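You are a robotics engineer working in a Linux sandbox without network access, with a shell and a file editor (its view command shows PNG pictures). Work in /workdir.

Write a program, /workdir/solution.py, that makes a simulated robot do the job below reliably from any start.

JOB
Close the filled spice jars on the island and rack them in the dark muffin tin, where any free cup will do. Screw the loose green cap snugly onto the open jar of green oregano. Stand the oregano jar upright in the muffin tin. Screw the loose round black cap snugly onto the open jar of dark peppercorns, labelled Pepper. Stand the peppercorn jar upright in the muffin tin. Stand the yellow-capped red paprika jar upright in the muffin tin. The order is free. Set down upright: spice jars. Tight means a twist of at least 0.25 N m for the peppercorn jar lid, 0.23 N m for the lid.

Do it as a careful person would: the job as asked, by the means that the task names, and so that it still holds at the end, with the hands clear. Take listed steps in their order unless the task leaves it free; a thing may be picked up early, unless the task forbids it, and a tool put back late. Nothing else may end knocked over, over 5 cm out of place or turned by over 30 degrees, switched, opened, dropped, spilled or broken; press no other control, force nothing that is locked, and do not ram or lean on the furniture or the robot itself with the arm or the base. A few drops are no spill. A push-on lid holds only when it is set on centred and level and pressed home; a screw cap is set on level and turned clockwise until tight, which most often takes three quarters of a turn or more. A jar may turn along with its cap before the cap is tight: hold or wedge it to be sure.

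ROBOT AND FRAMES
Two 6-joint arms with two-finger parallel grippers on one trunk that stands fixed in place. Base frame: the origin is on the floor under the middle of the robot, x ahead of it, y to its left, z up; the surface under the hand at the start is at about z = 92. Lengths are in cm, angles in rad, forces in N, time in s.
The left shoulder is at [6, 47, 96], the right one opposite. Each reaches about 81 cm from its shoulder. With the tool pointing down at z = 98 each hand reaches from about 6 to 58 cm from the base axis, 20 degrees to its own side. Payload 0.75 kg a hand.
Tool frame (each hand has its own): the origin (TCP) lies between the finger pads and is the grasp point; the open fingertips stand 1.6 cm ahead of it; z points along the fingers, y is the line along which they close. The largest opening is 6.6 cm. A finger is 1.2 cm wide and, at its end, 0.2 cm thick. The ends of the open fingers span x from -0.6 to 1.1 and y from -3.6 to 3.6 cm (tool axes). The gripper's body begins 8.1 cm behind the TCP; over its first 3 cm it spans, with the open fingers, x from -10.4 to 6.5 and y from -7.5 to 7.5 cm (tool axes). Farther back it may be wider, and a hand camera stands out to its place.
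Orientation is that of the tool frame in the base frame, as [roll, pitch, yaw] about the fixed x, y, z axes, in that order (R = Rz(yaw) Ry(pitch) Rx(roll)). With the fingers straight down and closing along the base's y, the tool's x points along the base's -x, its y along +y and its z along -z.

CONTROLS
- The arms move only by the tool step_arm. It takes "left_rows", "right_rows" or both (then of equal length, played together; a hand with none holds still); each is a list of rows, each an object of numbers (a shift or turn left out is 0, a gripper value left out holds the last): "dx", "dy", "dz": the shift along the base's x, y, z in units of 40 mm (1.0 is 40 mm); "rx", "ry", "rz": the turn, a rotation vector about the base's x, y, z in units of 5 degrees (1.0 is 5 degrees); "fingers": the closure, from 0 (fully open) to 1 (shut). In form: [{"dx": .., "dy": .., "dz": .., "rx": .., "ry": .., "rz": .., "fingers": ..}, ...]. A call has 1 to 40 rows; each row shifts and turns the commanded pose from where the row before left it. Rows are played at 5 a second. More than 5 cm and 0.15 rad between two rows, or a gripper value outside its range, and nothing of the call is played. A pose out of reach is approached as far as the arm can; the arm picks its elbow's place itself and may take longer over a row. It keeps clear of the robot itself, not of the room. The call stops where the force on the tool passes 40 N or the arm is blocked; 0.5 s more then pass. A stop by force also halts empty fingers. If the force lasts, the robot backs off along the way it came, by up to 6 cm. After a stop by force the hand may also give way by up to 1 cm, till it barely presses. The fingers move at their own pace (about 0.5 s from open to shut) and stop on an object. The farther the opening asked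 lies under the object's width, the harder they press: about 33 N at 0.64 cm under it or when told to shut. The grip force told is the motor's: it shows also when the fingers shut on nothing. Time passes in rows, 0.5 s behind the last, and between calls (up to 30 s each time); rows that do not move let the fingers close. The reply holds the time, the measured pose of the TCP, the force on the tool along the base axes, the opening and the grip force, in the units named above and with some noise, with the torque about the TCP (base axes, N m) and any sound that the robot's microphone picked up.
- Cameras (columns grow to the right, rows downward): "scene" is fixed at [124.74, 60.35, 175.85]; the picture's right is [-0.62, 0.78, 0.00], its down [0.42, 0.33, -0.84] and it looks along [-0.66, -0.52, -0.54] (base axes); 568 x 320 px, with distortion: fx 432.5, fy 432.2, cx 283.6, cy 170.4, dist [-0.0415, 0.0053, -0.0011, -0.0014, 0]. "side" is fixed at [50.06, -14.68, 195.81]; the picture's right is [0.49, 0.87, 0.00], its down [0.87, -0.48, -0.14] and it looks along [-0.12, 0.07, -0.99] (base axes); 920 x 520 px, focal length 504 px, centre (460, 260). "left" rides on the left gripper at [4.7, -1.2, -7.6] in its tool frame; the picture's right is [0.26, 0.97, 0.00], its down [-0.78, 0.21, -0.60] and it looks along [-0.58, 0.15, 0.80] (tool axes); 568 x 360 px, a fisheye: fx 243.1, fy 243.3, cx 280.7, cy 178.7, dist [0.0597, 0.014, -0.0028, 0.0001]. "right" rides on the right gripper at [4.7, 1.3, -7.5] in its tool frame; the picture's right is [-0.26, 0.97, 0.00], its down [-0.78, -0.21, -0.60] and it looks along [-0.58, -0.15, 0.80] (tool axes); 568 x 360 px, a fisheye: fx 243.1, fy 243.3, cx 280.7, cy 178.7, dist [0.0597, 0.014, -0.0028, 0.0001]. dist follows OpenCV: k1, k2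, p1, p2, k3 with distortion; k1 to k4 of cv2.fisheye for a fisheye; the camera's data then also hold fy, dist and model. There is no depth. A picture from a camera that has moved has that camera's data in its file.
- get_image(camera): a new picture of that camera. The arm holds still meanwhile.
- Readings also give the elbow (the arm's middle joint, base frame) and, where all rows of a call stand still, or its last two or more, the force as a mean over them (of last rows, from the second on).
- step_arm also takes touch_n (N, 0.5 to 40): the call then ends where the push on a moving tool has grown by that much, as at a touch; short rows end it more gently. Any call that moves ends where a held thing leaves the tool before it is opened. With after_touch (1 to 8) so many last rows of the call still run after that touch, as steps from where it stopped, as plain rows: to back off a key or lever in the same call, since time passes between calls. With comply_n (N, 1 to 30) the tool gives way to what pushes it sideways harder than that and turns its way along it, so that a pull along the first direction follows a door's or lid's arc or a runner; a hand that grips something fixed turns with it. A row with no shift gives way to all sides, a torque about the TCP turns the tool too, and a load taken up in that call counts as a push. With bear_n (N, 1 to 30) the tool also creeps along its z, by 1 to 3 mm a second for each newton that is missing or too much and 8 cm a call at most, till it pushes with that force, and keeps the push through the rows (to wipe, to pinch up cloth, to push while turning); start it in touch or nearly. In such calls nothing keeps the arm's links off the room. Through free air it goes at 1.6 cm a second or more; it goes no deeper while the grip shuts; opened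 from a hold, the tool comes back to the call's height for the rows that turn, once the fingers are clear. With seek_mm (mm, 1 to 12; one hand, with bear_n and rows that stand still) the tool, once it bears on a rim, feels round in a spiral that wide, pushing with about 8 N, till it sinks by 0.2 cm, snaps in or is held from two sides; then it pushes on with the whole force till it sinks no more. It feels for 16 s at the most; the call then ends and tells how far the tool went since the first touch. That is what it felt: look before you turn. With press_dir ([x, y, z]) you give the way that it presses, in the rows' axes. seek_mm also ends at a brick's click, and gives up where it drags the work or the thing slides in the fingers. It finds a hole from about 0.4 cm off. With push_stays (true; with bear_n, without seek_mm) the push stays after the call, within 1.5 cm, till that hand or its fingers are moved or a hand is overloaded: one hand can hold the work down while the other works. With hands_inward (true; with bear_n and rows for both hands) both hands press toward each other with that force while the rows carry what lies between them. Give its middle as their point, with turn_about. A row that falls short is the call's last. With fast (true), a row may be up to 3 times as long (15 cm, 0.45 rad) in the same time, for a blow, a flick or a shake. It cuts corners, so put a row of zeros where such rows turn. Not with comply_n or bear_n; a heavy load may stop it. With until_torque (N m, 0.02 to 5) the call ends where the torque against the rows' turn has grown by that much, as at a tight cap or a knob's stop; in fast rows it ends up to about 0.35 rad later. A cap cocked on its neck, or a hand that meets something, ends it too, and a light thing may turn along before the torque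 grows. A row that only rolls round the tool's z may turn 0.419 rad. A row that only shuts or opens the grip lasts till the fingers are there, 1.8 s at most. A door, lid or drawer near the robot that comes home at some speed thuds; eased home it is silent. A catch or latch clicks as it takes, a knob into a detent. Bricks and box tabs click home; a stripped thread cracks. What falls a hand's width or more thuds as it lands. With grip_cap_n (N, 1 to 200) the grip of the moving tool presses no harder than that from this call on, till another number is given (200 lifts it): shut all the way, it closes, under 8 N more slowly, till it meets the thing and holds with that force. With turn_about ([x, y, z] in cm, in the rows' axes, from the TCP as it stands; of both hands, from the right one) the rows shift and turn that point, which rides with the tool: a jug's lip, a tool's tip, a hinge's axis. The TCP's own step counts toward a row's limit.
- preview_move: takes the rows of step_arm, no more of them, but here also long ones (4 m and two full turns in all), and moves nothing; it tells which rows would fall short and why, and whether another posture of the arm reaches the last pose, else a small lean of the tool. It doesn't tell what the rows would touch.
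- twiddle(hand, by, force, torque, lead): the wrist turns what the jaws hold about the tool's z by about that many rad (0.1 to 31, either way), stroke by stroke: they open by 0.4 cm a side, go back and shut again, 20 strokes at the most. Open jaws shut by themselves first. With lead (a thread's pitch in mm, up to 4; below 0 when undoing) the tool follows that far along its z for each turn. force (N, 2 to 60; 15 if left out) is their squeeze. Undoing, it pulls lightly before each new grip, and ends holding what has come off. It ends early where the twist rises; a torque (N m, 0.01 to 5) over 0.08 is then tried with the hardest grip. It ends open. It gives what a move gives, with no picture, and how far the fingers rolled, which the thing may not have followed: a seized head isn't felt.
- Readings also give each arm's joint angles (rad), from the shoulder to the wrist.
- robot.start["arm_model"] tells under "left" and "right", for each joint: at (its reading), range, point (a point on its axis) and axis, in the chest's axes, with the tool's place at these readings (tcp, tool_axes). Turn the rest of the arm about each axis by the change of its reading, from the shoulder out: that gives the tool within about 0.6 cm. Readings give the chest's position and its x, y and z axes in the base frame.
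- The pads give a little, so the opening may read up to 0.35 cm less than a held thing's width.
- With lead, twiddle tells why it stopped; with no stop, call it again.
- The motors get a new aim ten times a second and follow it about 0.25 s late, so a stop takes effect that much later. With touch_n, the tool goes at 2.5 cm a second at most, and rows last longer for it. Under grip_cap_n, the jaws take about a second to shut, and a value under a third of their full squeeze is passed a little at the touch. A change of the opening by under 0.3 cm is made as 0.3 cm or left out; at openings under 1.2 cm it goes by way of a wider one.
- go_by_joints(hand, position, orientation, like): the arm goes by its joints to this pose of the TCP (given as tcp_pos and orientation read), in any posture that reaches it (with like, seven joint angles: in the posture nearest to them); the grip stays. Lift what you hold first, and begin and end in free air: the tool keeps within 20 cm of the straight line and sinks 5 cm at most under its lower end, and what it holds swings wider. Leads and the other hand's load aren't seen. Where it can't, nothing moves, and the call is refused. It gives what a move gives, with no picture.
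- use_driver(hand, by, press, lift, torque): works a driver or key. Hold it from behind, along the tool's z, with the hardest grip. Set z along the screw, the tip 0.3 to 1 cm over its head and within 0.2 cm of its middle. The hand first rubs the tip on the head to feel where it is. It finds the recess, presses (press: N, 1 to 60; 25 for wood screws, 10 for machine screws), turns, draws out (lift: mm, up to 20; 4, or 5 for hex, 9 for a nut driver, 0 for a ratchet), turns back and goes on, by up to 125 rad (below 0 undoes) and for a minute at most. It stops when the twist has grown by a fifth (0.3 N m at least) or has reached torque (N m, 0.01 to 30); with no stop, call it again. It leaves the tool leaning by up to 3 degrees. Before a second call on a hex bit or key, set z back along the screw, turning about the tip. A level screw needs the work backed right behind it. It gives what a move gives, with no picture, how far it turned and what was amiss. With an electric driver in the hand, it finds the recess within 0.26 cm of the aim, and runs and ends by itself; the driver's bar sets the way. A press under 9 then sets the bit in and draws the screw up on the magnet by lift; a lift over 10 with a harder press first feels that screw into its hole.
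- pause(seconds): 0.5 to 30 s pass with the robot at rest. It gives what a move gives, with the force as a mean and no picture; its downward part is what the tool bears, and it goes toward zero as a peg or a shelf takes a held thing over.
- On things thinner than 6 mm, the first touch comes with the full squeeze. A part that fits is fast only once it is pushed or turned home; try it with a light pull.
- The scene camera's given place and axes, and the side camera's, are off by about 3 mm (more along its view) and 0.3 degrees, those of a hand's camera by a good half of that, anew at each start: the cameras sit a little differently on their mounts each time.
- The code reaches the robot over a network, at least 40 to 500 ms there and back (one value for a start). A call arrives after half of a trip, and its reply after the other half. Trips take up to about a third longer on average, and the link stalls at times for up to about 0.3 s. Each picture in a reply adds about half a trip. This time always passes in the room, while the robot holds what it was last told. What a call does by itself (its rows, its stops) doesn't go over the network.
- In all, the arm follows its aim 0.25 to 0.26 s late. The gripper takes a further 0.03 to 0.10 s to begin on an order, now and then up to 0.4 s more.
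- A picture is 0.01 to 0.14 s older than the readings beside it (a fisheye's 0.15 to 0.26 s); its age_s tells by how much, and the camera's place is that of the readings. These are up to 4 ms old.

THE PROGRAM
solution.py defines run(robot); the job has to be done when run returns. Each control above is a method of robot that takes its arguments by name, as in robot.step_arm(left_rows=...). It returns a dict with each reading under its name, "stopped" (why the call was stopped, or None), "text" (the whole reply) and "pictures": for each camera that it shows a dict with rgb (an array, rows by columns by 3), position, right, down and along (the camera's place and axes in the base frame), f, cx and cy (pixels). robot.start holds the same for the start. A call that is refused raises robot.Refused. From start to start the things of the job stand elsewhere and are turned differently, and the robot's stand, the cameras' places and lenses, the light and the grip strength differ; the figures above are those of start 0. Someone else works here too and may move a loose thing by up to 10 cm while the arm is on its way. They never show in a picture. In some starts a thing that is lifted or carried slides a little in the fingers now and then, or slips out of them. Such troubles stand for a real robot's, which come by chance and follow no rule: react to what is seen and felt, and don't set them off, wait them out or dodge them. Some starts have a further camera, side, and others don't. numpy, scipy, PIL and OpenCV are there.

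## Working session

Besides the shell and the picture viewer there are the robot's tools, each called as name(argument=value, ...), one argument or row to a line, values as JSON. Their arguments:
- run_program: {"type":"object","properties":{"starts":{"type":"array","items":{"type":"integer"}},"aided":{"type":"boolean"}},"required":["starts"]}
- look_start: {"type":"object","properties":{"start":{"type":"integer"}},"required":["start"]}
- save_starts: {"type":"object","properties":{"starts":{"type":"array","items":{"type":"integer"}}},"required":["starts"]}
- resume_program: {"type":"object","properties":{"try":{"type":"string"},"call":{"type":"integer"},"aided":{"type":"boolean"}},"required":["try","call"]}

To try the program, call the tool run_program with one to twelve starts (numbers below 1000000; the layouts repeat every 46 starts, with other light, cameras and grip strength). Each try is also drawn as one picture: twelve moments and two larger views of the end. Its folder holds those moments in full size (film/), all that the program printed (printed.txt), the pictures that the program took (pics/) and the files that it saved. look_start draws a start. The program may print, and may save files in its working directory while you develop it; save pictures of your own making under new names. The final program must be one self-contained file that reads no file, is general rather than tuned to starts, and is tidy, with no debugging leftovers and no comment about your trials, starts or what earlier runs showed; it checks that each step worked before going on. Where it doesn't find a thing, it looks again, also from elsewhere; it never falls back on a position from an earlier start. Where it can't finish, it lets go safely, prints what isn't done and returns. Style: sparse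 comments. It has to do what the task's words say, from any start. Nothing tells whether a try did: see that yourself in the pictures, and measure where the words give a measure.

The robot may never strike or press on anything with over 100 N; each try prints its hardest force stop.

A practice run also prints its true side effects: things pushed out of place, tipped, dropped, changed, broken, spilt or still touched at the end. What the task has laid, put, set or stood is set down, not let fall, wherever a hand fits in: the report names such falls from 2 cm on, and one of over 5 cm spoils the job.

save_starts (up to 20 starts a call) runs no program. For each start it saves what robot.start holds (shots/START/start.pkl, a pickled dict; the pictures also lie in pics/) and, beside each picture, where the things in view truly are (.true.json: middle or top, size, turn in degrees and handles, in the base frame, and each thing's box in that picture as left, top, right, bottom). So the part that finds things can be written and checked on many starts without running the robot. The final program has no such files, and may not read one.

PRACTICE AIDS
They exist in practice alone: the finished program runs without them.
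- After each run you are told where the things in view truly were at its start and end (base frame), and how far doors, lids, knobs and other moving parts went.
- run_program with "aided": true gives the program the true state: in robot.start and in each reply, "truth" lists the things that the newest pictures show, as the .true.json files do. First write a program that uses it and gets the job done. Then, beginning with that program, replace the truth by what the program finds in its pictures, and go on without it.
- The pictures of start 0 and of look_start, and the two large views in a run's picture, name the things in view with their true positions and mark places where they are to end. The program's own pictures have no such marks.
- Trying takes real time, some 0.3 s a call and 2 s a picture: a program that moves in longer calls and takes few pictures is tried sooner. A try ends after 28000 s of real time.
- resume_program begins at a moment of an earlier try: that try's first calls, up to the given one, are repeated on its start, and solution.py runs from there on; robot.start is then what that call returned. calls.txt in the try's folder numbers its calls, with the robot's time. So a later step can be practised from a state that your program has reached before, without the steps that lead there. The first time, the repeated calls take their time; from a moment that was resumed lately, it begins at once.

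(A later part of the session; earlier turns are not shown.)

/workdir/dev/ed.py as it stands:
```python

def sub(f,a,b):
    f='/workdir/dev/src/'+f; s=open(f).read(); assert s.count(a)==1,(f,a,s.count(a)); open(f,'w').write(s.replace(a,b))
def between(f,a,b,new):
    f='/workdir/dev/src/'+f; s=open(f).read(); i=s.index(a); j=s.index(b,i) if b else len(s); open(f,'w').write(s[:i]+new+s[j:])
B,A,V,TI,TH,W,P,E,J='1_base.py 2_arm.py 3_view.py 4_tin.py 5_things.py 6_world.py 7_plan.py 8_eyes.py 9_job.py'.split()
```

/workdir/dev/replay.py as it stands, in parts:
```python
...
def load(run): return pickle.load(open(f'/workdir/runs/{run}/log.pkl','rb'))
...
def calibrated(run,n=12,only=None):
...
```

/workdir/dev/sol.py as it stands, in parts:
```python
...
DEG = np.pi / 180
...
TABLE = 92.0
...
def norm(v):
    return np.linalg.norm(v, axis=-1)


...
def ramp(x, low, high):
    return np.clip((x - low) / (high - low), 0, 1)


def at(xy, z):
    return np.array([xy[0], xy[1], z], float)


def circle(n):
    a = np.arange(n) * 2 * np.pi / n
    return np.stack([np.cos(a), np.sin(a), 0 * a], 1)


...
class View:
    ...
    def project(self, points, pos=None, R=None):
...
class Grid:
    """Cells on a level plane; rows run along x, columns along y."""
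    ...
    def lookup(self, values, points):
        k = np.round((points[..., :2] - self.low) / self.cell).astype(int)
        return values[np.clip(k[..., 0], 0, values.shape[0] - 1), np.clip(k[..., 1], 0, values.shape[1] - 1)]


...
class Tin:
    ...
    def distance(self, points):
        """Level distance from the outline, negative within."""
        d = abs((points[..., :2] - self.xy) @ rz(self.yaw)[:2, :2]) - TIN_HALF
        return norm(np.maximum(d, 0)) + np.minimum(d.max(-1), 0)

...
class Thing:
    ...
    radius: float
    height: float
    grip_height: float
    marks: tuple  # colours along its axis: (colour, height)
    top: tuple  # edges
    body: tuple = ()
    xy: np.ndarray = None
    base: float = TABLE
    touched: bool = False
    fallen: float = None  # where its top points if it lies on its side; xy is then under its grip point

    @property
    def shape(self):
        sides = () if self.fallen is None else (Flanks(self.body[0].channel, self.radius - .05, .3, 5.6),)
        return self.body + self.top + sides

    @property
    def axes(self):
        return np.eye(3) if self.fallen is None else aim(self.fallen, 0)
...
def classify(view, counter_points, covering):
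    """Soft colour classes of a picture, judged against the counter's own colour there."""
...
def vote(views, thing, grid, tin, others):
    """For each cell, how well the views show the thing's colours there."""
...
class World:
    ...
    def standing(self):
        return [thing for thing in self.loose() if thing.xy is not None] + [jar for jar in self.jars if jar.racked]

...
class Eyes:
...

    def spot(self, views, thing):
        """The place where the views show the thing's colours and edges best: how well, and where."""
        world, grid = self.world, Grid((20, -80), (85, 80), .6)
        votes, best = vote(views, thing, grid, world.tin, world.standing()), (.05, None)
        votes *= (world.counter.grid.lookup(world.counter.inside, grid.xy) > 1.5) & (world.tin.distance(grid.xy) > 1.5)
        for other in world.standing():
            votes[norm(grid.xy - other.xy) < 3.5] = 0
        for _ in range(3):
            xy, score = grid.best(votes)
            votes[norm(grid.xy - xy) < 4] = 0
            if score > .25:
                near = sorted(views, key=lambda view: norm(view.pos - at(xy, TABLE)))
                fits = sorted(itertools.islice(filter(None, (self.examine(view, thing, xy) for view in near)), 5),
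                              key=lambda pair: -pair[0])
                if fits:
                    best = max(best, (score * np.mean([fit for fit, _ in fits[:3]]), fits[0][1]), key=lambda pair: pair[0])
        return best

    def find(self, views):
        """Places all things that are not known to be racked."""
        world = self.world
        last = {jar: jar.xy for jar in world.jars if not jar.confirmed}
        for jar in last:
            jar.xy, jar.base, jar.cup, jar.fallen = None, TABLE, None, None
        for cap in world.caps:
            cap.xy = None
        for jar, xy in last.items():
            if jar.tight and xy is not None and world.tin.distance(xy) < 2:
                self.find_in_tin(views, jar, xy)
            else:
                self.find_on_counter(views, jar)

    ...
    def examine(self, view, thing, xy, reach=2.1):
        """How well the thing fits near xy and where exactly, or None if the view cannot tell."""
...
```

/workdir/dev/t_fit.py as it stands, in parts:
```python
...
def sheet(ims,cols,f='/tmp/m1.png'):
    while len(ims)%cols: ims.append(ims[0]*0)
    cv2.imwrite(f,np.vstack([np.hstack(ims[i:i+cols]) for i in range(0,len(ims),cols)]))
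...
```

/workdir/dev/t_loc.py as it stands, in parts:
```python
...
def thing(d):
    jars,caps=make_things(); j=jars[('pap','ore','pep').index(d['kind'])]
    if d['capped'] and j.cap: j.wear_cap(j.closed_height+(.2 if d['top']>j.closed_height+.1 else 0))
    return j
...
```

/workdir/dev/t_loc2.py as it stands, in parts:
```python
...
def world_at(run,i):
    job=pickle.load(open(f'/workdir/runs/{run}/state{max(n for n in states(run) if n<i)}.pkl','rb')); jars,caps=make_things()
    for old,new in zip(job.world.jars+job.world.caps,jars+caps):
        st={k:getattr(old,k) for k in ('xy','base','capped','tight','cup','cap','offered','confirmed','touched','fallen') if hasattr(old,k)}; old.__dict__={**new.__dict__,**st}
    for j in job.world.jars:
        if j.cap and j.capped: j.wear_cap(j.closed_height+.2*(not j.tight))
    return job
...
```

```bash
cd /workdir/dev && cat src/7_plan.py src/4_tin.py
```

```text
# ---------------------------------------------------------------- planning

PAD = np.array([.25, 0, 0])  # where a held thing's axis crosses the pads, in the tool frame
STROKE = 90 * DEG
SEAT_TURN, FIRST_TURN = 145 * DEG, 190 * DEG  # how the hand is turned as it sets a cap on, and how far it then turns it
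HOVER = 1.9  # of a carried thing over what is under it


class Stuck(Trouble):
    """Nothing that remains to be done can be planned."""


@dataclass(frozen=True)
class Grip:
    arm: Arm
    pitch: float
    turn: float = 0  # of the fingers' heading, from the arm's own
    higher: float = 0

    def pose(self, point, back=0.0):
        """The tool's pose with its pads on the point, or that far back from it."""
        R = aim(self.arm.heading(point) + self.turn, self.pitch)
        p = point + self.higher * UP - R @ (PAD + back * UP)
        return self.arm.drawn_in(p, R) if back else (p, R)

    def facing(self, point, back):
        """A pose that far back from which the point is well in view."""
        p, R = replace(self, pitch=max(self.pitch, 55 * DEG)).pose(point, back)
        return p, rot(np.cross(R[:, 2], unit(point + self.higher * UP - R @ PAD - p))) @ R


@dataclass(frozen=True)
class LyingGrip:
    """A grip from above across a fallen jar, with the pitch that it has once the jar stands."""
    arm: Arm
    pitch: float
    turn: float  # about the jar's axis
    jar: Jar

    def axes(self):
        return rz(self.jar.fallen) @ rot([self.turn, 0, 0]) @ aim(0, DOWN + self.pitch)

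    def shallow(self):
        """How far the pads stay short of the jar's axis, to keep the open fingertips off the counter."""
        R = self.axes()
        tips = (box((-.2, .95), (-3.5, 3.5), (1.6,)) - PAD) @ R[2]
        return max(0, (tips.min() + self.jar.radius - .35) / R[2, 2])

    def pose(self, point, back=0.0):
        R = self.axes()
        p = point - R @ (PAD + (back + self.shallow()) * UP)
        return self.arm.drawn_in(p, R) if back else (p, R)

    def facing(self, point, back):
        return Grip(self.arm, 70 * DEG).facing(point, back)


@dataclass(frozen=True)
class Transfer:
    thing: Thing
    take: Grip
    give: Grip
    xy: np.ndarray
    cup: int
    cost: float


def steadying(arm):
    """The grip from the side that keeps a jar from turning."""
    return Grip(arm, 11 * DEG, higher=.5)


def near_look(thing):
    return 8.5 if isinstance(thing, Jar) else 5.5


class Planner:
    """Chooses hands, grips and places. A cost of infinity means that it cannot be done."""

    def __init__(self, world):
        self.world = world

    def pose_cost(self, arm, poses, skip, spare):
        cost, posts = 0, self.world.posts(skip)
        for pose in poses:
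            q = arm.solve(*pose)
            if not arm.allows(q, -.08 * spare) or abs(q[3]) > min(1.05, 2 * abs(q[4]) + .05):
                return np.inf
            gap = self.world.clearance(arm_points(arm, q), posts)
            if gap < .8 + .4 * spare:
                return np.inf
            stretch = 8 * max(0, .9 - q[2]) + 20 * max(0, .72 - q[2]) + 3 * max(0, q[2] - 2.5)
            cost = max(cost, 2 * max(0, 2.4 - gap) + stretch + .7 * abs(q[3]))
        return cost

    def grip_cost(self, grip, thing, point, spare=1, skip=()):
        """Cost of holding the thing with its grip point there, of coming and going, and of lifting it from there."""
        near, in_tin = near_look(thing), self.world.tin.distance(point) < 0
        lift = 0 if thing in self.world.caps or thing.fallen is not None else HOVER + (TIN_TOP - CUP_FLOOR) * in_tin
        poses = [grip.pose(point), grip.pose(point + lift * UP), grip.pose(point, near / 2), grip.pose(point, near)]
        if abs((poses[2][0] - poses[0][0]) @ poses[0][1][:, 1]) > .7:
            return np.inf
        return self.pose_cost(grip.arm, poses, [thing, *skip], spare) + .4 * abs(grip.turn)

    def best_grip(self, arm, pitch, thing, foot, spare=1, skip=()):
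        best, point = (np.inf, None), foot + thing.grip_height * UP
        widest = 140 if pitch > 70 * DEG else 40
        for turn in sorted(np.arange(-widest, widest + 1, 20) * DEG, key=abs):
            if best[0] > .4 * abs(turn):
                grip = Grip(arm, pitch, turn)
                best = min(best, (self.grip_cost(grip, thing, point, spare, skip), grip), key=lambda pair: pair[0])
        return best

    def ways_to_take(self, thing):
        pitches = (90, 75, 60, 48, 36, 26) if isinstance(thing, Jar) else (90, 78, 66, 54)
        for arm, pitch in itertools.product(self.world.arms, pitches):
            if arm.reach(thing.xy) < 80:
                cost, grip = self.best_grip(arm, pitch * DEG, thing, thing.foot(), 0)
                if grip:
                    yield cost + abs(pitch - (60 if isinstance(thing, Jar) else 90)) / 40, grip

    def ways_to_lift(self, jar, pitches=(14, 22, 32, 44, 56), shallowest=1.15):
        for arm, pitch, turn in itertools.product(self.world.arms, pitches, (0, -10, 10, -20, 20, -28, 28)):
            grip = LyingGrip(arm, pitch * DEG, turn * DEG, jar)
            cost = self.grip_cost(grip, jar, jar.grip_point(), 0) if grip.shallow() < shallowest else np.inf
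            if cost < np.inf:
                yield cost + 3 * grip.shallow() + abs(pitch - 28) / 20, grip

    def way_cost(self, thing, take, give, xy, cup):
        """Cost of having to lift a jar over other things on its way."""
        arm, (p, R) = take.arm, take.pose(thing.grip_point())
        hover = at(xy, thing.grip_height + (TABLE if cup is None else TIN_TOP) + HOVER)
        start, goal = arm.solve(p + HOVER * UP, R), arm.solve(*give.pose(hover))
        least, load = 14, Load(thing, take, thing.foot(), (p, R))
        for _, rise, _ in self.world.ways(arm, start, goal, self.world.posts([thing]), load, BULGES[:9]):
            least = min(least, rise)
            if least < 1:
                return 0
        return .6 * least

    def transfer(self, thing, places, takes=None, routed=True):
        """The cheapest carry to one of the places, each given as (cost, xy, cup)."""
        takes, best, routes = list(self.ways_to_take(thing)) if takes is None else takes, None, 0
        options = sorted(((a + b + (norm(xy - thing.xy) / 10 if cup is None else 0), take, xy, cup)
                          for (a, take), (b, xy, cup) in itertools.product(takes, places)), key=lambda option: option[0])
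        for cost, take, xy, cup in options:
            if best and best.cost <= cost or routes > 16:
                break
            if take.arm.reach(xy) < 60 + 20 * np.cos(take.pitch):
                more, give = self.best_grip(take.arm, take.pitch, thing, at(xy, TABLE if cup is None else CUP_FLOOR))
                if give and (not best or cost + more < best.cost) and routed and isinstance(thing, Jar):
                    more, routes = more + self.way_cost(thing, take, give, xy, cup), routes + 1
                if give and (not best or cost + more < best.cost):
                    best = Transfer(thing, take, give, xy, cup, cost + more)
        return best

    def has_room(self, thing, xy, spare=0):
        world = self.world
        good = (world.counter.grid.lookup(world.counter.room, xy) >= 3.5 + spare) & (world.tin.distance(xy) > 3 + spare)
        for post in world.posts([thing]):
            good &= norm(xy - post[:2]) > 5.5 + spare
        return good

    def spots(self, thing, cell=3):
        """Bare places on the counter for this thing."""
        xy = self.world.counter.grid.xy[::cell, ::cell].reshape(-1, 2)
        return xy[self.has_room(thing, xy, 2) & (xy[:, 0] < self.world.tin.x)]

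    def free_cups(self):
        """The empty cups as places; the longer the way to them over the tin, the more they cost."""
        tin, taken = self.world.tin, [jar.cup for jar in self.world.jars]
        cups = tin.place(CUPS)[:, :2]
        over_tin = (tin.distance(cups[:, None] - np.arange(30)[:, None] * [1, 0]) < 0).sum(1)
        reach = np.min([arm.reach(cups) for arm in self.world.arms], 0)
        return [(max(0, over_tin[k] - 7) / 4, cups[k], k) for k in range(len(cups)) if k not in taken and reach[k] < 79]

    def cups_for(self, jar, later):
        """The cups that the jar can be stood in, each with its cost, which counts the later jars too, and the grip's."""
        world, home = self.world, (jar.xy, jar.base, jar.cup)
        for cost, xy, cup in sorted(self.free_cups(), key=lambda place: place[0]):
            ease = min(self.best_grip(arm, pitch * DEG, jar, at(xy, CUP_FLOOR), 1.5, world.loose())[0]
                       for arm, pitch in itertools.product(world.arms, (60, 48, 36, 26)))
            if ease < np.inf:
                jar.xy, jar.base, jar.cup = xy, CUP_FLOOR, cup
                onward = self.outlook(later)
                jar.xy, jar.base, jar.cup = home
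                yield cost + onward, ease, xy, cup

    def outlook(self, jars):
        """The cost of racking these jars."""
        least = 15 * len(jars)
        for cost, ease, _, _ in self.cups_for(jars[0], jars[1:]) if jars else ():
            least = min(least, cost + ease)
            if least < 1.5 * len(jars):
                break
        return least

    def to_tin(self, jar):
        """The next carry that brings the jar into the tin, or to where a hand can do so."""
        cups = list(self.cups_for(jar, [other for other in self.world.jars if other is not jar and not other.racked]))
        cups = [(cost - min(option[0] for option in cups), xy, cup) for cost, _, xy, cup in cups]
        best = self.transfer(jar, cups)
        if best and best.cost < 6:
            return best
        home, takes, relays = jar.xy, list(self.ways_to_take(jar)), []
        spots = self.spots(jar, 4)
        spots = spots[norm(spots - home) > 6]
        for arm in self.world.arms:
            ease = abs(arm.reach(spots) - 55) / 10 + norm(spots - home) / 12
            for xy in spots[np.argsort(ease)[:6]]:
                jar.xy = xy
                onward = self.transfer(jar, cups, [way for way in self.ways_to_take(jar) if way[1].arm is arm])
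                jar.xy = home
                if onward:
                    relays.append((onward.cost + 3, xy, None))
        relay = self.transfer(jar, relays, takes)
        return min(filter(None, (best, relay)), key=lambda plan: plan.cost, default=None)

    def twist_grip(self, arm, xy):
        """The screwing hand at mid-stroke, with its narrow side to the steadying hand."""
        return Grip(arm, DOWN, wrap(self.world.other(arm).heading(xy) - arm.heading(xy)))

    def station_cost(self, arm, jar, xy, spare):
        """Cost of closing the jar at xy with this arm from above and the other one from the side."""
        holder, middle = self.world.other(arm), self.twist_grip(arm, xy)
        if not (26 < arm.reach(xy) < 49.2 - spare and 40 < holder.reach(xy) < 78 - spare):
            return np.inf
        hold, top = at(xy, TABLE + jar.grip_height), at(xy, TABLE + jar.closed_height + .6)
        side = [steadying(holder).pose(hold, back) for back in (0, 4, 8)]
        above = [replace(middle, turn=middle.turn + k * STROKE / 2).pose(top) for k in (-1, 0, 1)]
        cost = self.pose_cost(holder, side, [jar, jar.cap], spare)
        return cost + self.pose_cost(arm, above, [jar], spare) if cost < np.inf else cost

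    def seat_cost(self, arm, jar, xy, spare):
        """Cost of capping the jar at xy with this arm, and of tightening it there or elsewhere."""
        if not 26 < arm.reach(xy) < 50.5 - spare:
            return np.inf
        top = at(xy, TABLE + jar.closed_height + .6)
        poses = [Grip(arm, DOWN, SEAT_TURN - turn).pose(top) for turn in np.linspace(0, FIRST_TURN, 5)]
        cost = self.pose_cost(arm, poses, [jar, jar.cap], spare)
        return cost + min(7, *(self.station_cost(either, jar, xy, spare) for either in self.world.arms))

    def to_close(self, jar):
        """For the next step in closing the jar: its cost, the screwing arm, and the carry that comes first, if any."""
        best, takes = (np.inf, None, None), list(self.ways_to_take(jar))
        cost_at, toll = (self.station_cost, 4) if jar.capped else (self.seat_cost, 8)
        for arm in self.world.arms:
            fetch = 0 if jar.capped or self.cap_grip(arm, jar.cap) else 3 + max(0, arm.reach(jar.cap.xy) - 55) / 5
            best = min(best, (cost_at(arm, jar, jar.xy, 0) + fetch, arm, None), key=lambda option: option[0])
            if best[0] > toll + fetch:
                spots = sorted(self.spots(jar, 2), key=lambda xy: norm(xy - jar.xy))
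                places = ((cost_at(arm, jar, xy, 1.5), xy, None) for xy in spots)
                plan = self.transfer(jar, list(itertools.islice((p for p in places if p[0] < np.inf), 40)), takes)
                if plan:
                    best = min(best, (plan.cost + toll + fetch, arm, plan), key=lambda option: option[0])
        return best

    def cap_grip(self, arm, cap):
        return self.best_grip(arm, DOWN, cap, cap.foot(), 0)[1]

    def within_reach(self, arm, cap):
        """A carry that brings the cap to where this arm can take it from above, or else nearer to there."""
        spots = sorted(self.spots(cap, 2), key=lambda xy: norm(xy - cap.xy))
        near = (xy for xy in spots if arm.reach(xy) < 54 and self.best_grip(arm, DOWN, cap, at(xy, TABLE))[1])
        places = [(abs(arm.reach(xy) - 48) / 6, xy, None) for xy in itertools.islice(near, 15)]
        nearer = [(arm.reach(xy) / 3, xy, None) for xy in spots if arm.reach(xy) < arm.reach(cap.xy) - 4]
        return self.transfer(cap, places) or self.transfer(cap, nearer)

    def to_stand(self, jar):
        """The step that stands a fallen jar up, or else one that draws it to where that can be done."""
        home, takes = jar.xy, sorted(self.ways_to_lift(jar), key=lambda way: way[0])
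        plan = self.transfer(jar, [(0, xy, None) for xy in self.spots(jar, 2)], takes[:8])
        if plan:
            return "carry", plan
        grips = [grip for _, grip in sorted(self.ways_to_lift(jar, (0, -16, -32), 1.5), key=lambda way: way[0])[:4]]
        body = np.array(jar.posts())[:, :2]
        for shift in np.vstack([length * circle(16)[:, :2] for length in (6, 10, 15)]):
            swept = body + np.linspace(.4, 1, 4)[:, None, None] * shift
            if self.has_room(jar, swept).all():
                jar.xy = home + shift
                easy = min((cost for cost, _ in self.ways_to_lift(jar)), default=np.inf) < 3
                jar.xy = home
                for grip in grips if easy else ():
                    if all(self.grip_cost(grip, jar, jar.grip_point(home + k * shift), 0) < np.inf for k in (.3, .65, 1)):
                        return "draw", grip, home + shift
        return None

    def make_room(self, jar):
        """A carry that takes the nearest other thing away from a jar for which there is no plan."""
        others = [t for t in self.world.standing() if t is not jar and t.base == TABLE and t.fallen is None]
        for other in sorted(others, key=lambda thing: norm(thing.xy - jar.xy)):
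            places = [(max(0, 25 - norm(xy - jar.xy)) / 2, xy, None) for xy in self.spots(other) if norm(xy - other.xy) > 6]
            plan = self.transfer(other, places)
            if plan:
                return plan
        return None

    def next_step(self):
        """What to do now: the name of one of the job's methods, and its arguments."""
        todo = [jar for jar in self.world.jars if not jar.racked and jar.xy is not None]
        upright = [jar for jar in todo if jar.fallen is None]
        for jar in todo:
            step = jar not in upright and self.to_stand(jar)
            if step:
                return step
        for jar in upright:
            plan = jar.tight and self.to_tin(jar)
            if plan:
                return "carry", plan
        options = [(*self.to_close(jar), jar) for jar in upright if not jar.tight and (jar.capped or jar.cap.xy is not None)]
        for cost, arm, plan, jar in sorted(options, key=lambda option: option[0] - 4 * option[3].capped):
            if arm is None:
                continue
            if plan:
                return "carry", plan
            if jar.capped:
                return "tighten", arm, jar
            if self.cap_grip(arm, jar.cap):
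                return "cap", arm, jar
            plan = self.within_reach(arm, jar.cap)
            if plan:
                return "carry", plan
        for jar in todo:
            plan = self.make_room(jar)
            if plan:
                return "carry", plan
        raise Stuck("no way was found to go on")


# ---------------------------------------------------------------- the tin

TIN_HALF = np.array([17.5, 13.25])
TIN_TOP = TABLE + 3.12
CUP_FLOOR = TABLE + .4
CUP_RADIUS = 3.5
CUPS = np.array([(8.02 * i, 8.32 * j, 0) for i in (-1.5, -.5, .5, 1.5) for j in (-1, 0, 1)])


@dataclass
class Tin:
    x: float
    y: float
    yaw: float

    @property
    def xy(self):
        return np.array([self.x, self.y])

    def place(self, local):
        return local @ rz(self.yaw).T + [self.x, self.y, TIN_TOP]

    def edges(self):
        """Points on the cups' rims and the outline, their tangents, and normals towards the lighter side."""
        points, normals = [(CUPS[:, None] + CUP_RADIUS * circle(24)).reshape(-1, 3)], [np.tile(circle(24), (12, 1))]
        for out in circle(4):
            side = np.cross(UP, out)
            half = abs(side[:2]) @ TIN_HALF - 3.3
            points.append(out * (abs(out[:2]) @ TIN_HALF) + np.linspace(-half, half, 22)[:, None] * side)
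            normals.append(np.tile(out, (22, 1)))
        normals = np.vstack(normals) @ rz(self.yaw).T
        return self.place(np.vstack(points)), np.cross(UP, normals), normals

    def distance(self, points):
        """Level distance from the outline, negative within."""
        d = abs((points[..., :2] - self.xy) @ rz(self.yaw)[:2, :2]) - TIN_HALF
        return norm(np.maximum(d, 0)) + np.minimum(d.max(-1), 0)

    def corners(self):
        return self.place(np.array(list(itertools.product(*[(-h, h) for h in TIN_HALF], (TABLE - TIN_TOP, 0)))))


def search_tin(views, near=None, blur=1, doubt=.35):
    """Best match of the tin in the views, anywhere or near a former place, with its score: about 0.45 in full view.

    Edges speak for a place; rims that are in sight but not there speak against it, by the doubt, as does bright counter.
    """
    grid = Grid(near.xy - 35, near.xy + 35, .5) if near else Grid((20, -85), (115, 85), .5)
    plane, total, weight = grid.plane(TIN_TOP), 0, 0
    for view in views:
        uv = view.project(plane)
        grey, seen = sample(view.grey, uv), cv2.erode(view.sees(uv).astype(np.uint8), np.ones((3, 3))) > 0
        bright = ramp(grey - np.percentile(grey[seen], 85), -.6, -.3) if seen.any() else grey
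        sureness = ((view.pos[2] - TIN_TOP) / norm(view.pos - plane) ** 2) ** 2  # a grazing view errs far
        w = (seen * sureness)[..., None]
        total, weight = total + w * np.dstack([slopes(grey, blur, .02)[..., ::-1], seen, bright]), weight + w
    field = (total / (weight + 1e-12)).astype(np.float32)
    best = None, -np.inf
    for yaw in near.yaw + np.arange(-40, 41, 2) * DEG if near else np.arange(0, 180, 2) * DEG:
        points, _, normals = Tin(0, 0, yaw).edges()
        rim = Tin(0, 0, yaw).distance(points) < -.5
        share = np.where(rim, 1, .3)  # the outline's near side often looks darker than the top
        terms = np.c_[normals[:, :2], np.full(len(rim), -doubt), -1. * rim] * share[:, None] / share.sum()
        kernel = np.zeros((91, 91, 4), np.float32)
        np.add.at(kernel, tuple(np.round(points[:, :2] / grid.cell + 45).astype(int).T), terms)
        scores = sum(cv2.filter2D(field[..., k], -1, kernel[..., k], borderType=cv2.BORDER_CONSTANT) for k in range(4))
        if near and yaw == near.yaw:  # a shift by one cup fits nearly as well
            scores[norm(grid.xy - near.xy) < 1] += .04
        xy, score = grid.best(scores)
        if score > best[1]:
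            best = Tin(*xy, yaw), score
    return best


def turn_to_tin(view, tin):
    """Camera axes that bring the tin's edges onto the picture's, for a hand that is not yet calibrated."""
    points, tangents, outward = (part[::2] for part in tin.edges())
    field = slopes(view.grey, 2, .015) * (view.hidden == 0)[..., None]
    normal = view.outline(points, tangents, outward)[1]
    steps, best = np.arange(-12, 12.1, .8) * DEG, (-np.inf, None)
    for roll in np.arange(-12, 12.1, 2) * DEG:
        turns = view.R @ rot([(a, b, roll) for a in steps for b in steps])
        scores = (sample(field, view.project(points[None], R=turns)) * normal).sum((1, 2))
        best = max(best, (scores.max(), turns[scores.argmax()]), key=lambda pair: pair[0])
    return best[1]


def match_tin(view, tin, R):
    """The tin's edge pixels in a hand view: which of its points, where, and their normals."""
    points, tangents, outward = tin.edges()
    pos, image = view.pos, cv2.GaussianBlur(view.grey, (0, 0), .7)
    for reach in (7, 5, 4, 3, 2, 2):
        uv, normal = view.outline(points, tangents, outward, pos, R)
        found, good = view.find_edges(image, uv, normal, reach, .025)
        if good.sum() < 50:
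            return None

        def misfit(x):
            gap = view.project(points[good], pos + x[3:], rot(x[:3]) @ R) - found[good]
            return np.r_[(gap * normal[good]).sum(1), .15 * (pos + x[3:] - view.pos)]

        fit = least_squares(misfit, np.zeros(6), loss="cauchy", f_scale=.4)
        pos, R = pos + fit.x[3:], rot(fit.x[:3]) @ R
    if np.median(abs(fit.fun)) > .4 or good.sum() < .6 * view.sees(uv).sum():
        return None
    return good, found[good], normal[good]


def match_all(views, tin):
    return [(view, match) for view in views if (match := match_tin(view, tin, view.R))]


def refit_tin(views, tin):
    """The tin as these calibrated views have it, if it is about there."""
    matches = match_all(views, tin)

    def moved(x):
        return Tin(tin.x + x[0], tin.y + x[1], tin.yaw + x[2] * DEG)

    def misfit(x):
        points = moved(x).edges()[0] + x[3] * UP
        gaps = [((view.project(points[good]) - found) * normal).sum(1) for view, (good, found, normal) in matches]
        return np.concatenate([*gaps, 3 * x[3:]])

    return moved(least_squares(misfit, np.zeros(4), loss="soft_l1", f_scale=.5).x) if matches else tin


def calibrate(matches, tin):
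    """Fits the cameras' errors and the tin's place to the tin's edges. Returns the tin."""
    cameras = list(dict.fromkeys(view.camera for view, _ in matches))

    def unpack(x):
        errors = {camera: part * camera.spread for camera, part in zip(cameras, x[3:].reshape(-1, 12))}
        return Tin(tin.x + x[0], tin.y + x[1], tin.yaw + x[2] * DEG), errors

    def cost(x, scale):
        moved, errors = unpack(x)
        points = moved.edges()[0]
        gap = np.concatenate([((view.project(points[good], *view.placed(errors[view.camera])) - found) * normal).sum(1)
                              for view, (good, found, normal) in matches]) / scale
        return np.r_[scale * np.sign(gap) * np.sqrt(np.log1p(gap * gap)), x[:3] / 2, 1.5 * x[3:]]

    x = np.zeros(3 + 12 * len(cameras))
    for scale in (8, 1.5, .4):
        x = least_squares(cost, x, args=(scale,), ftol=1e-4).x
    fitted, errors = unpack(x)
    for camera in cameras:
        camera.correct(errors[camera])
    return fitted
```

```bash
cd /workdir/dev && python - <<'EOF'
import sys; sys.path.insert(0,'/workdir/dev')
from ed import *
sub(TH,'''    touched: bool = False
''','''    touched: bool = False
    former: np.ndarray = None  # where it was last seen from close by, or left
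''')
between(E,'    def spot(self, views, thing):','    def find(self, views):','''    def spot(self, views, thing, former=None):
        """The place where the views show the thing's colours and edges best: how well, and where."""
        world, grid = self.world, Grid((20, -80), (85, 80), .6)
        votes, best = vote(views, thing, grid, world.tin, world.standing()), (.05, None)
        if former is not None:
            if thing.fallen is None:  # its colours may not show against the tin
                votes = np.maximum(votes, .8 * (norm(grid.xy - former) < .5))
            votes *= 1 - .6 * ramp(norm(grid.xy - former), 15, 35)
        votes *= (world.counter.grid.lookup(world.counter.inside, grid.xy) > 1.5) & (world.tin.distance(grid.xy) > 1)
        for other in world.standing():
            votes[norm(grid.xy - other.xy) < 3.5] = 0
        for _ in range(4):
            xy, score = grid.best(votes)
            votes[norm(grid.xy - xy) < 3] = 0
            if score > .25:
                near = sorted(views, key=lambda view: norm(view.pos - at(xy, TABLE)))
                fits = sorted(itertools.islice(filter(None, (self.examine(view, thing, xy) for view in near)), 5),
                              key=lambda pair: -pair[0])
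                if fits:
                    best = max(best, (score * np.mean([fit for fit, _ in fits[:3]]), fits[0][1]), key=lambda pair: pair[0])
        return best

''')
EOF
cat src/[1-9]_*.py > sol.py; cat t_loc2.py | head -60; cat > /tmp/t27.py <<'EOF'
import sys; sys.path.insert(0,'/workdir/dev')
from t_loc2 import *
for run,i,n,true,tt in (('040_start242',524,7,(45,1.1),None),('040_start242',546,5,(45,1.1),None),('040_start247',403,7,(43.7,16.5),(59.4,17.8,104*DEG)),('040_start247',598,5,(43.7,16.5),(59.4,17.8,104*DEG))):
    L=load(run); pics=[k for k,l in enumerate(L) if l[0]=='get_image' and k<=i][-n:]; del L
    L,tin,arms,cams,V=calibrated(run,only=set(pics)); job=world_at(run,i+1); W=job.world; E=job.eyes; views=[V[k] for k in pics]
    print(run,i,W.tin,[(j.name[:3],j.xy,j.cup,j.capped) for j in W.jars])
    jar=W.jars[2]; jar.xy=None; jar.fallen=None
    for v in views: classify(v,W.counter.points,W.standing())
    true=np.array(true)
    print(' plain',E.spot(views,jar),' former',E.spot(views,jar,true+.7), [(v.camera.name,np.round(e[0],2)) for v in views if (e:=E.examine(v,jar,true))])
    print(' wrong formers',[np.round(E.spot(views,jar,true+d)[0],2) for d in ((0,7),(0,-7),(-6,0),(-2,12),(0,-14))])
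    best=[]
    for jar.fallen in np.arange(0,360,15)*DEG: best.append((*E.spot(views,jar,true),jar.fallen))
    print(' fallen',max(best,key=lambda b:b[0]))
    del L,V
EOF
(ulimit -v 2500000; timeout 500 python /tmp/t27.py)
```

```text
# replays every logged locate with the prior that the run had
from t_fit import *
import re,solmod_shim,types,sol
def states(run): return sorted(int(f.split('state')[-1][:-4]) for f in glob.glob(f'/workdir/runs/{run}/state*.pkl'))
def world_at(run,i):
    job=pickle.load(open(f'/workdir/runs/{run}/state{max(n for n in states(run) if n<i)}.pkl','rb')); jars,caps=make_things()
    for old,new in zip(job.world.jars+job.world.caps,jars+caps):
        st={k:getattr(old,k) for k in ('xy','base','capped','tight','cup','cap','offered','confirmed','touched','fallen') if hasattr(old,k)}; old.__dict__={**new.__dict__,**st}
    for j in job.world.jars:
        if j.cap and j.capped: j.wear_cap(j.closed_height+.2*(not j.tight))
    return job
def cases(run,kinds=('loc',)):
    L,tin,arms,cams,V=calibrated(run); out=[]
    for l in open(f'/workdir/runs/{run}/details.txt'):
        w=l.split()
        if w[1] in kinds: out.append((int(w[0][1:]),w[2]))
    for i,kind in out+EXTRA.get(run,[]):
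        job=world_at(run,i); W=job.world; th=[t for t in W.jars+W.caps if t.name[:3]==kind][0]; v=V[i]
        classify(v,W.counter.points,W.standing())
        T=[t for t in v.truth if ('lid' in t['name'] if 'cap' in th.name else t['name'].endswith('jar'))]
        yield i,job,th,v,T,(np.array([tin.x,tin.y]))
EXTRA={'025_start13':[(182,'pep'),(208,'pep')],'025_start19':[(316,'pep')]}
if __name__=='__main__':
  rows=[]
  for run in sys.argv[1:]:
    for i,job,th,v,T,_ in cases(run):
        t=min(T,key=lambda t:norm(t['centre'][:2]-th.xy)); old=th.xy
        if norm(t['centre'][:2]-th.xy)>1.5: continue
        cv=job.eyes.clear_view(v,th,th.xy); foot,fit=fit_shape(cv,th.shape,th.foot(),reach=.9); sh=shows(cv,th,foot)
        try: r=job.eyes.locate(v,th)
        except Moved: r=99
        rows.append((run,i,th.name[:3]+'C'*bool(getattr(th,'capped',0)),fit,sh or 0,r,norm(th.xy-t['centre'][:2]),norm(v.pos-th.grip_point())))
  for k in sorted({r[2] for r in rows}):
    A=np.array([r[3:] for r in rows if r[2]==k]); print(k,len(A),'fit',np.percentile(A[:,0],[0,10,50]),'shows',np.percentile(A[:,1],[0,10,50]),'prod',np.percentile(A[:,0]*A[:,1],[0,10,50]),'shift',np.percentile(A[:,2],[50,90,100]))
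  for r in rows:
    if r[5]>.9 or r[3]*r[4]<.17: print(r[:3],np.array(r[3:]))
040_start242 524 Tin(x=np.float64(61.33169785995285), y=np.float64(6.633366478436516), yaw=np.float64(1.593906384846579)) [('pap', array([53.29, -5.59]), 2, True), ('ore', array([52.74, 18.47]), 11, True), ('pep', array([ 53.92, -79.12]), None, True)]
 plain (np.float64(0.14625140124030214), array([83.77, 39.89]))  former (np.float64(0.2542702992063674), array([44.15,  2.2 ])) [('scene', np.float64(0.41)), ('left', np.float64(0.2)), ('right', np.float64(0.31)), ('right', np.float64(0.24))]
 wrong formers [np.float64(0.18), np.float64(0.09), np.float64(0.12), np.float64(0.05), np.float64(0.06)]
 fallen (np.float64(0.10898333037379068), array([ 54.32, -77.02]), np.float64(0.7853981633974483))
040_start242 546 Tin(x=np.float64(61.35111455247271), y=np.float64(6.615610626860846), yaw=np.float64(1.5874458044246016)) [('pap', array([53.23, -5.55]), 2, True), ('ore', array([52.83, 18.51]), 11, True), ('pep', array([84.46, 41.61]), None, True)]
 plain (np.float64(0.2366700244435571), array([82.84, 40.19]))  former (np.float64(0.31921598529579975), array([44.07,  2.02])) [('scene', np.float64(0.4)), ('left', np.float64(0.37)), ('right', np.float64(0.42))]
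 wrong formers [np.float64(0.2), np.float64(0.13), np.float64(0.13), np.float64(0.13), np.float64(0.13)]
 fallen (np.float64(0.09772613961135312), array([ 56.95, -79.19]), np.float64(1.3089969389957472))
040_start247 403 Tin(x=np.float64(59.111802188596116), y=np.float64(18.68858090741179), yaw=np.float64(1.8352088238618454)) [('pap', array([52.13, 12.64]), 5, True), ('ore', array([39.97, 29.7 ]), None, False), ('pep', array([82.9, 45.5]), None, True)]
 plain (np.float64(0.16693647050518484), array([82.9, 45.5]))  former (np.float64(0.11682923006310333), array([41.71, 14.9 ])) [('scene', np.float64(0.0)), ('left', np.float64(0.0)), ('left', np.float64(0.0)), ('right', np.float64(0.04))]
 wrong formers [np.float64(0.07), np.float64(0.07), np.float64(0.11), np.float64(0.07), np.float64(0.08)]
 fallen (np.float64(0.13773352165240715), array([42.28, 10.36]), np.float64(4.974188368183839))
040_start247 598 Tin(x=np.float64(59.459390744418556), y=np.float64(18.74510344900234), yaw=np.float64(1.8177728497082937)) [('pap', array([52.37, 12.82]), 5, True), ('ore', array([48.45, 28.38]), 11, True), ('pep', array([85.18, 40.26]), None, True)]
 plain (np.float64(0.12274585078180329), array([85.15, 40.29]))  former (np.float64(0.262025620362742), array([43.34, 17.4 ])) [('scene', np.float64(0.47)), ('left', np.float64(0.25)), ('left', np.float64(0.17)), ('right', np.float64(0.27))]
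 wrong formers [np.float64(0.05), np.float64(0.07), np.float64(0.07), np.float64(0.05), np.float64(0.05)]
 fallen (np.float64(0.0894624992582193), array([41.48, 11.08]), np.float64(5.759586531581287))
```

```bash
cd /workdir/dev && cat > /tmp/t28.py <<'EOF'
import sys; sys.path.insert(0,'/workdir/dev')
from t_loc2 import *
ims=[]
run,i,n,true='040_start247',403,7,np.array((43.7,16.5))
L=load(run); pics=[k for k,l in enumerate(L) if l[0]=='get_image' and k<=i][-n:]; del L
L,tin,arms,cams,V=calibrated(run,only=set(pics)); job=world_at(run,i+1); W=job.world; E=job.eyes; views=[V[k] for k in pics]
print(pics)
for v in views[:6]:
    im=v.rgb[...,::-1].copy(); x,y=v.project(at(true,98)); cv2.circle(im,(int(x),int(y)),22,(0,0,255),1); ims.append(cv2.resize(im,(568,360)))
sheet(ims,3)
EOF
rm -f /tmp/m1.png; (ulimit -v 2500000; timeout 500 python /tmp/t28.py); grep -n "" ../runs/040_start247/printed.txt | sed -n 1,70p | cut -c1-170
```

```text
[383, 386, 389, 392, 396, 399, 402]
1:#50 papL26=5 #122 Clpep S #150 Tlpep #194 pepL60=8 !#235 Setback: the muffin tin is not where it was.
2:!#245 Setback: the muffin tin is not where it was.
3:#289 pepL75=8 ~1.7 !#354 Setback: the peppercorn jar does not go down.
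4:#403 Clore S #434 oreL90>38,22 #475 Tlore #529 oreL60=11 !#583 Setback: no way was found to go on.
5:!#598 Setback: no way was found to go on.
6:!#619 Setback: no way was found to go on.
7:UP(55,-77 y59 t-10)#634 pepR22>52,-74 !#637 Setback: the peppercorn jar is not where it was.
8:!#662 Setback: no way was found to go on.
9:Not done: the peppercorn jar is not seen standing in the tin.
10:calls 663 pictures 225 cpu 81
```

View /tmp/m1.png

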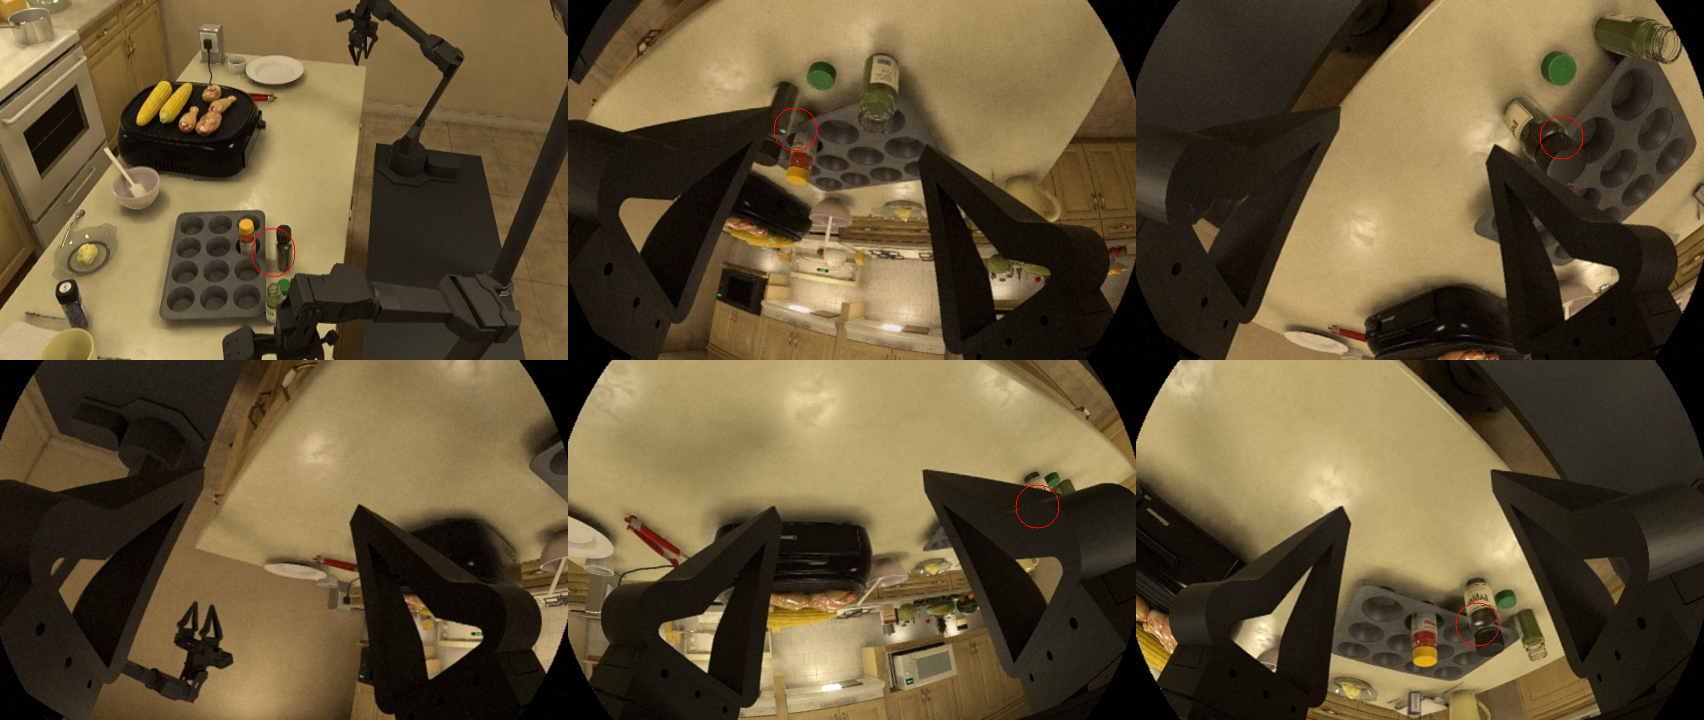

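```bash
cd /workdir/dev && sed -i "s/('040_start247',403,7,(43.7,16.5)/('040_start247',403,7,(40.4,15.3)/" /tmp/t27.py && sed -i "s/(('040_start242',524,7,(45,1.1),None),('040_start242',546,5,(45,1.1),None),/(/" /tmp/t27.py && (ulimit -v 2500000; timeout 500 python /tmp/t27.py); sed -n 1,225p src/2_arm.py | grep -n "def park" -A12; cat src/3_view.py | sed -n 60,161p
```

```text
040_start247 403 Tin(x=np.float64(59.111802188596116), y=np.float64(18.68858090741179), yaw=np.float64(1.8352088238618454)) [('pap', array([52.13, 12.64]), 5, True), ('ore', array([39.97, 29.7 ]), None, False), ('pep', array([82.9, 45.5]), None, True)]
 plain (np.float64(0.16693647050518484), array([82.9, 45.5]))  former (np.float64(0.06677458820207394), array([82.9, 45.5])) [('left', np.float64(0.0)), ('right', np.float64(0.25))]
 wrong formers [np.float64(0.07), np.float64(0.05), np.float64(0.05), np.float64(0.07), np.float64(0.07)]
 fallen (np.float64(0.13773352165240715), array([42.28, 10.36]), np.float64(4.974188368183839))
040_start247 598 Tin(x=np.float64(59.459390744418556), y=np.float64(18.74510344900234), yaw=np.float64(1.8177728497082937)) [('pap', array([52.37, 12.82]), 5, True), ('ore', array([48.45, 28.38]), 11, True), ('pep', array([85.18, 40.26]), None, True)]
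 plain (np.float64(0.12274585078180329), array([85.15, 40.29]))  former (np.float64(0.262025620362742), array([43.34, 17.4 ])) [('scene', np.float64(0.47)), ('left', np.float64(0.25)), ('left', np.float64(0.17)), ('right', np.float64(0.27))]
 wrong formers [np.float64(0.05), np.float64(0.07), np.float64(0.07), np.float64(0.05), np.float64(0.05)]
 fallen (np.float64(0.0894624992582193), array([41.48, 11.08]), np.float64(5.759586531581287))
192:    def park(self):
193-        self.swing_to(self.solve(*self.rest()))
194-
195-    def untwist(self):
196-        """Turns a forearm that has rolled over back again. The tool ends where it is."""
197-        self.link.call("go_by_joints", hand=self.name, position=self.read("tcp_pos").tolist(),
198-                       orientation=self.read("orientation").tolist(), like=self.home.tolist())
199-
200-    def move(self, p, R, step=2.0):
201-        return self.follow(self.through([self.pose(), (p, R)], step))
202-
203-    def settle(self, p, R, within=.13, tries=7):
204-        for _ in range(tries):

    def project(self, points, pos=None, R=None):
        q = (points - (self.pos if pos is None else pos)) @ (self.R if R is None else R)
        x, y, z = np.moveaxis(q, -1, 0)
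        k = self.dist
        if self.fisheye:
            r = np.hypot(x, y) + 1e-9
            t = np.arctan2(r, z)
            s = np.minimum(t * t, 2.5)
            m = t * (1 + s * (k[0] + s * (k[1] + s * (k[2] + s * k[3])))) / r
            u, v = x * m, y * m
        else:
            z = np.maximum(z, 1e-3)
            x, y = np.clip(x / z, -1.5, 1.5), np.clip(y / z, -1.5, 1.5)
            s = x * x + y * y
            m = 1 + s * (k[0] + s * (k[1] + s * k[4]))
            u = x * m + 2 * k[2] * x * y + k[3] * (s + 2 * x * x)
            v = y * m + k[2] * (s + 2 * y * y) + 2 * k[3] * x * y
        return np.stack([u, v], -1) * self.focal + self.centre

    def sees(self, uv):
        pixel = np.clip(uv + .5, 0, np.array(self.hidden.shape[::-1]) - 1).astype(int)
        return self.hidden[pixel[..., 1], pixel[..., 0]] == 0

    def hide(self, corners, margin=1):
        """Masks the convex body with these corners."""
        t = np.linspace(0, 1, 7)[:, None, None, None]
        points = (corners[:, None] * t + corners[None] * (1 - t)).reshape(-1, 3)
        points = points[unit(points - self.pos) @ self.R[:, 2] > .1]
        if len(points):
            hull = cv2.convexHull(self.project(points).astype(np.int32))
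            cv2.fillConvexPoly(self.hidden, hull, 1)
            cv2.polylines(self.hidden, [hull], True, 1, 2 * margin + 1)

    def without(self, bodies):
        view = copy.copy(self)
        view.hidden = self.hidden.copy()
        for body in bodies:
            view.hide(body.corners())
        return view

    def hide_fingers(self, arm):
        p, R = arm.pose()
        for hull, side in itertools.product(FINGER_HULLS, (-1, 1)):
            self.hide(p + ((hull + [0, arm.opening() / 2, 0]) * [1, side, 1]) @ R.T, 5)
        rows, columns = np.indices(self.hidden.shape)
        self.hidden[np.hypot(columns - self.centre[0], rows - self.centre[1]) > 1.12 * self.focal[0]] = 1

    def hide_arm(self, arm):
        elbow, wrist, p, R = arm.chain(arm.joints())
        cube = np.array(list(itertools.product((-1, 1), repeat=3)))
        base = arm.shoulder - 8 * UP
        for a, b in ((base, arm.shoulder), (arm.shoulder, elbow), (elbow, wrist), (wrist, p - 10 * R[:, 2])):
            self.hide(np.vstack([a + 4.5 * cube, b + 4.5 * cube]))
        wide = arm.opening() / 2
        self.hide(p + np.vstack([cube * [1, wide + .5, 0] + [0, 0, 1.6], cube * [2.7, 7.6, 2.7] - [0, 0, 7.8]]) @ R.T)
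        self.hide(p + (cube * [9, 2.4, 3.4] - [2.5, 0, 11]) @ R.T)

    def outline(self, points, tangents, outward, pos=None, R=None):
        """Pixels of edge points and the edges' outward normals in the picture."""
        uv = self.project(points, pos, R)
        along = unit(self.project(points + .02 * tangents, pos, R) - uv)
        normal = along[..., ::-1] * [1, -1]
        flip = np.sign(((self.project(points + .02 * outward, pos, R) - uv) * normal).sum(-1))
        return uv, normal * flip[..., None]

    def find_edges(self, image, uv, normal, reach, least):
        """Nearest strong rise of the image along each normal: its pixel, and whether there is one."""
        t = np.arange(-reach - 1, reach + 1.01, .25)
        profile = sample(image, uv[:, None] + t[:, None] * normal[:, None])
        rise, t = profile[:, 4:] - profile[:, :-4], t[2:-2]
        k = (rise * np.exp(-.35 * (t / reach) ** 2)).argmax(1)
        found = uv + t[k][:, None] * normal
        return found, (rise[np.arange(len(k)), k] > least) & (k > 0) & (k < len(t) - 1) & self.sees(found)


def slopes(image, blur, scale):
    """Gradient of a picture, saturated so that weak and strong edges count alike."""
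    smooth = cv2.GaussianBlur(image, (0, 0), blur)
    g = np.dstack([cv2.Sobel(smooth, cv2.CV_32F, 1, 0), cv2.Sobel(smooth, cv2.CV_32F, 0, 1)]) / 8
    return (g / (norm(g)[..., None] + scale)).astype(np.float32)


class Grid:
    """Cells on a level plane; rows run along x, columns along y."""

    def __init__(self, low, high, cell):
        self.low, self.cell = np.array(low, float), cell
        self.xy = np.stack(np.meshgrid(*[np.arange(a, b, cell) for a, b in zip(low, high)], indexing="ij"), -1)

    def plane(self, z):
        return np.dstack([self.xy, np.full(self.xy.shape[:2], z)])

    def best(self, score):
        k = np.unravel_index(score.argmax(), score.shape)
        return self.xy[k], float(score[k])

    def lookup(self, values, points):
        k = np.round((points[..., :2] - self.low) / self.cell).astype(int)
        return values[np.clip(k[..., 0], 0, values.shape[0] - 1), np.clip(k[..., 1], 0, values.shape[1] - 1)]
```

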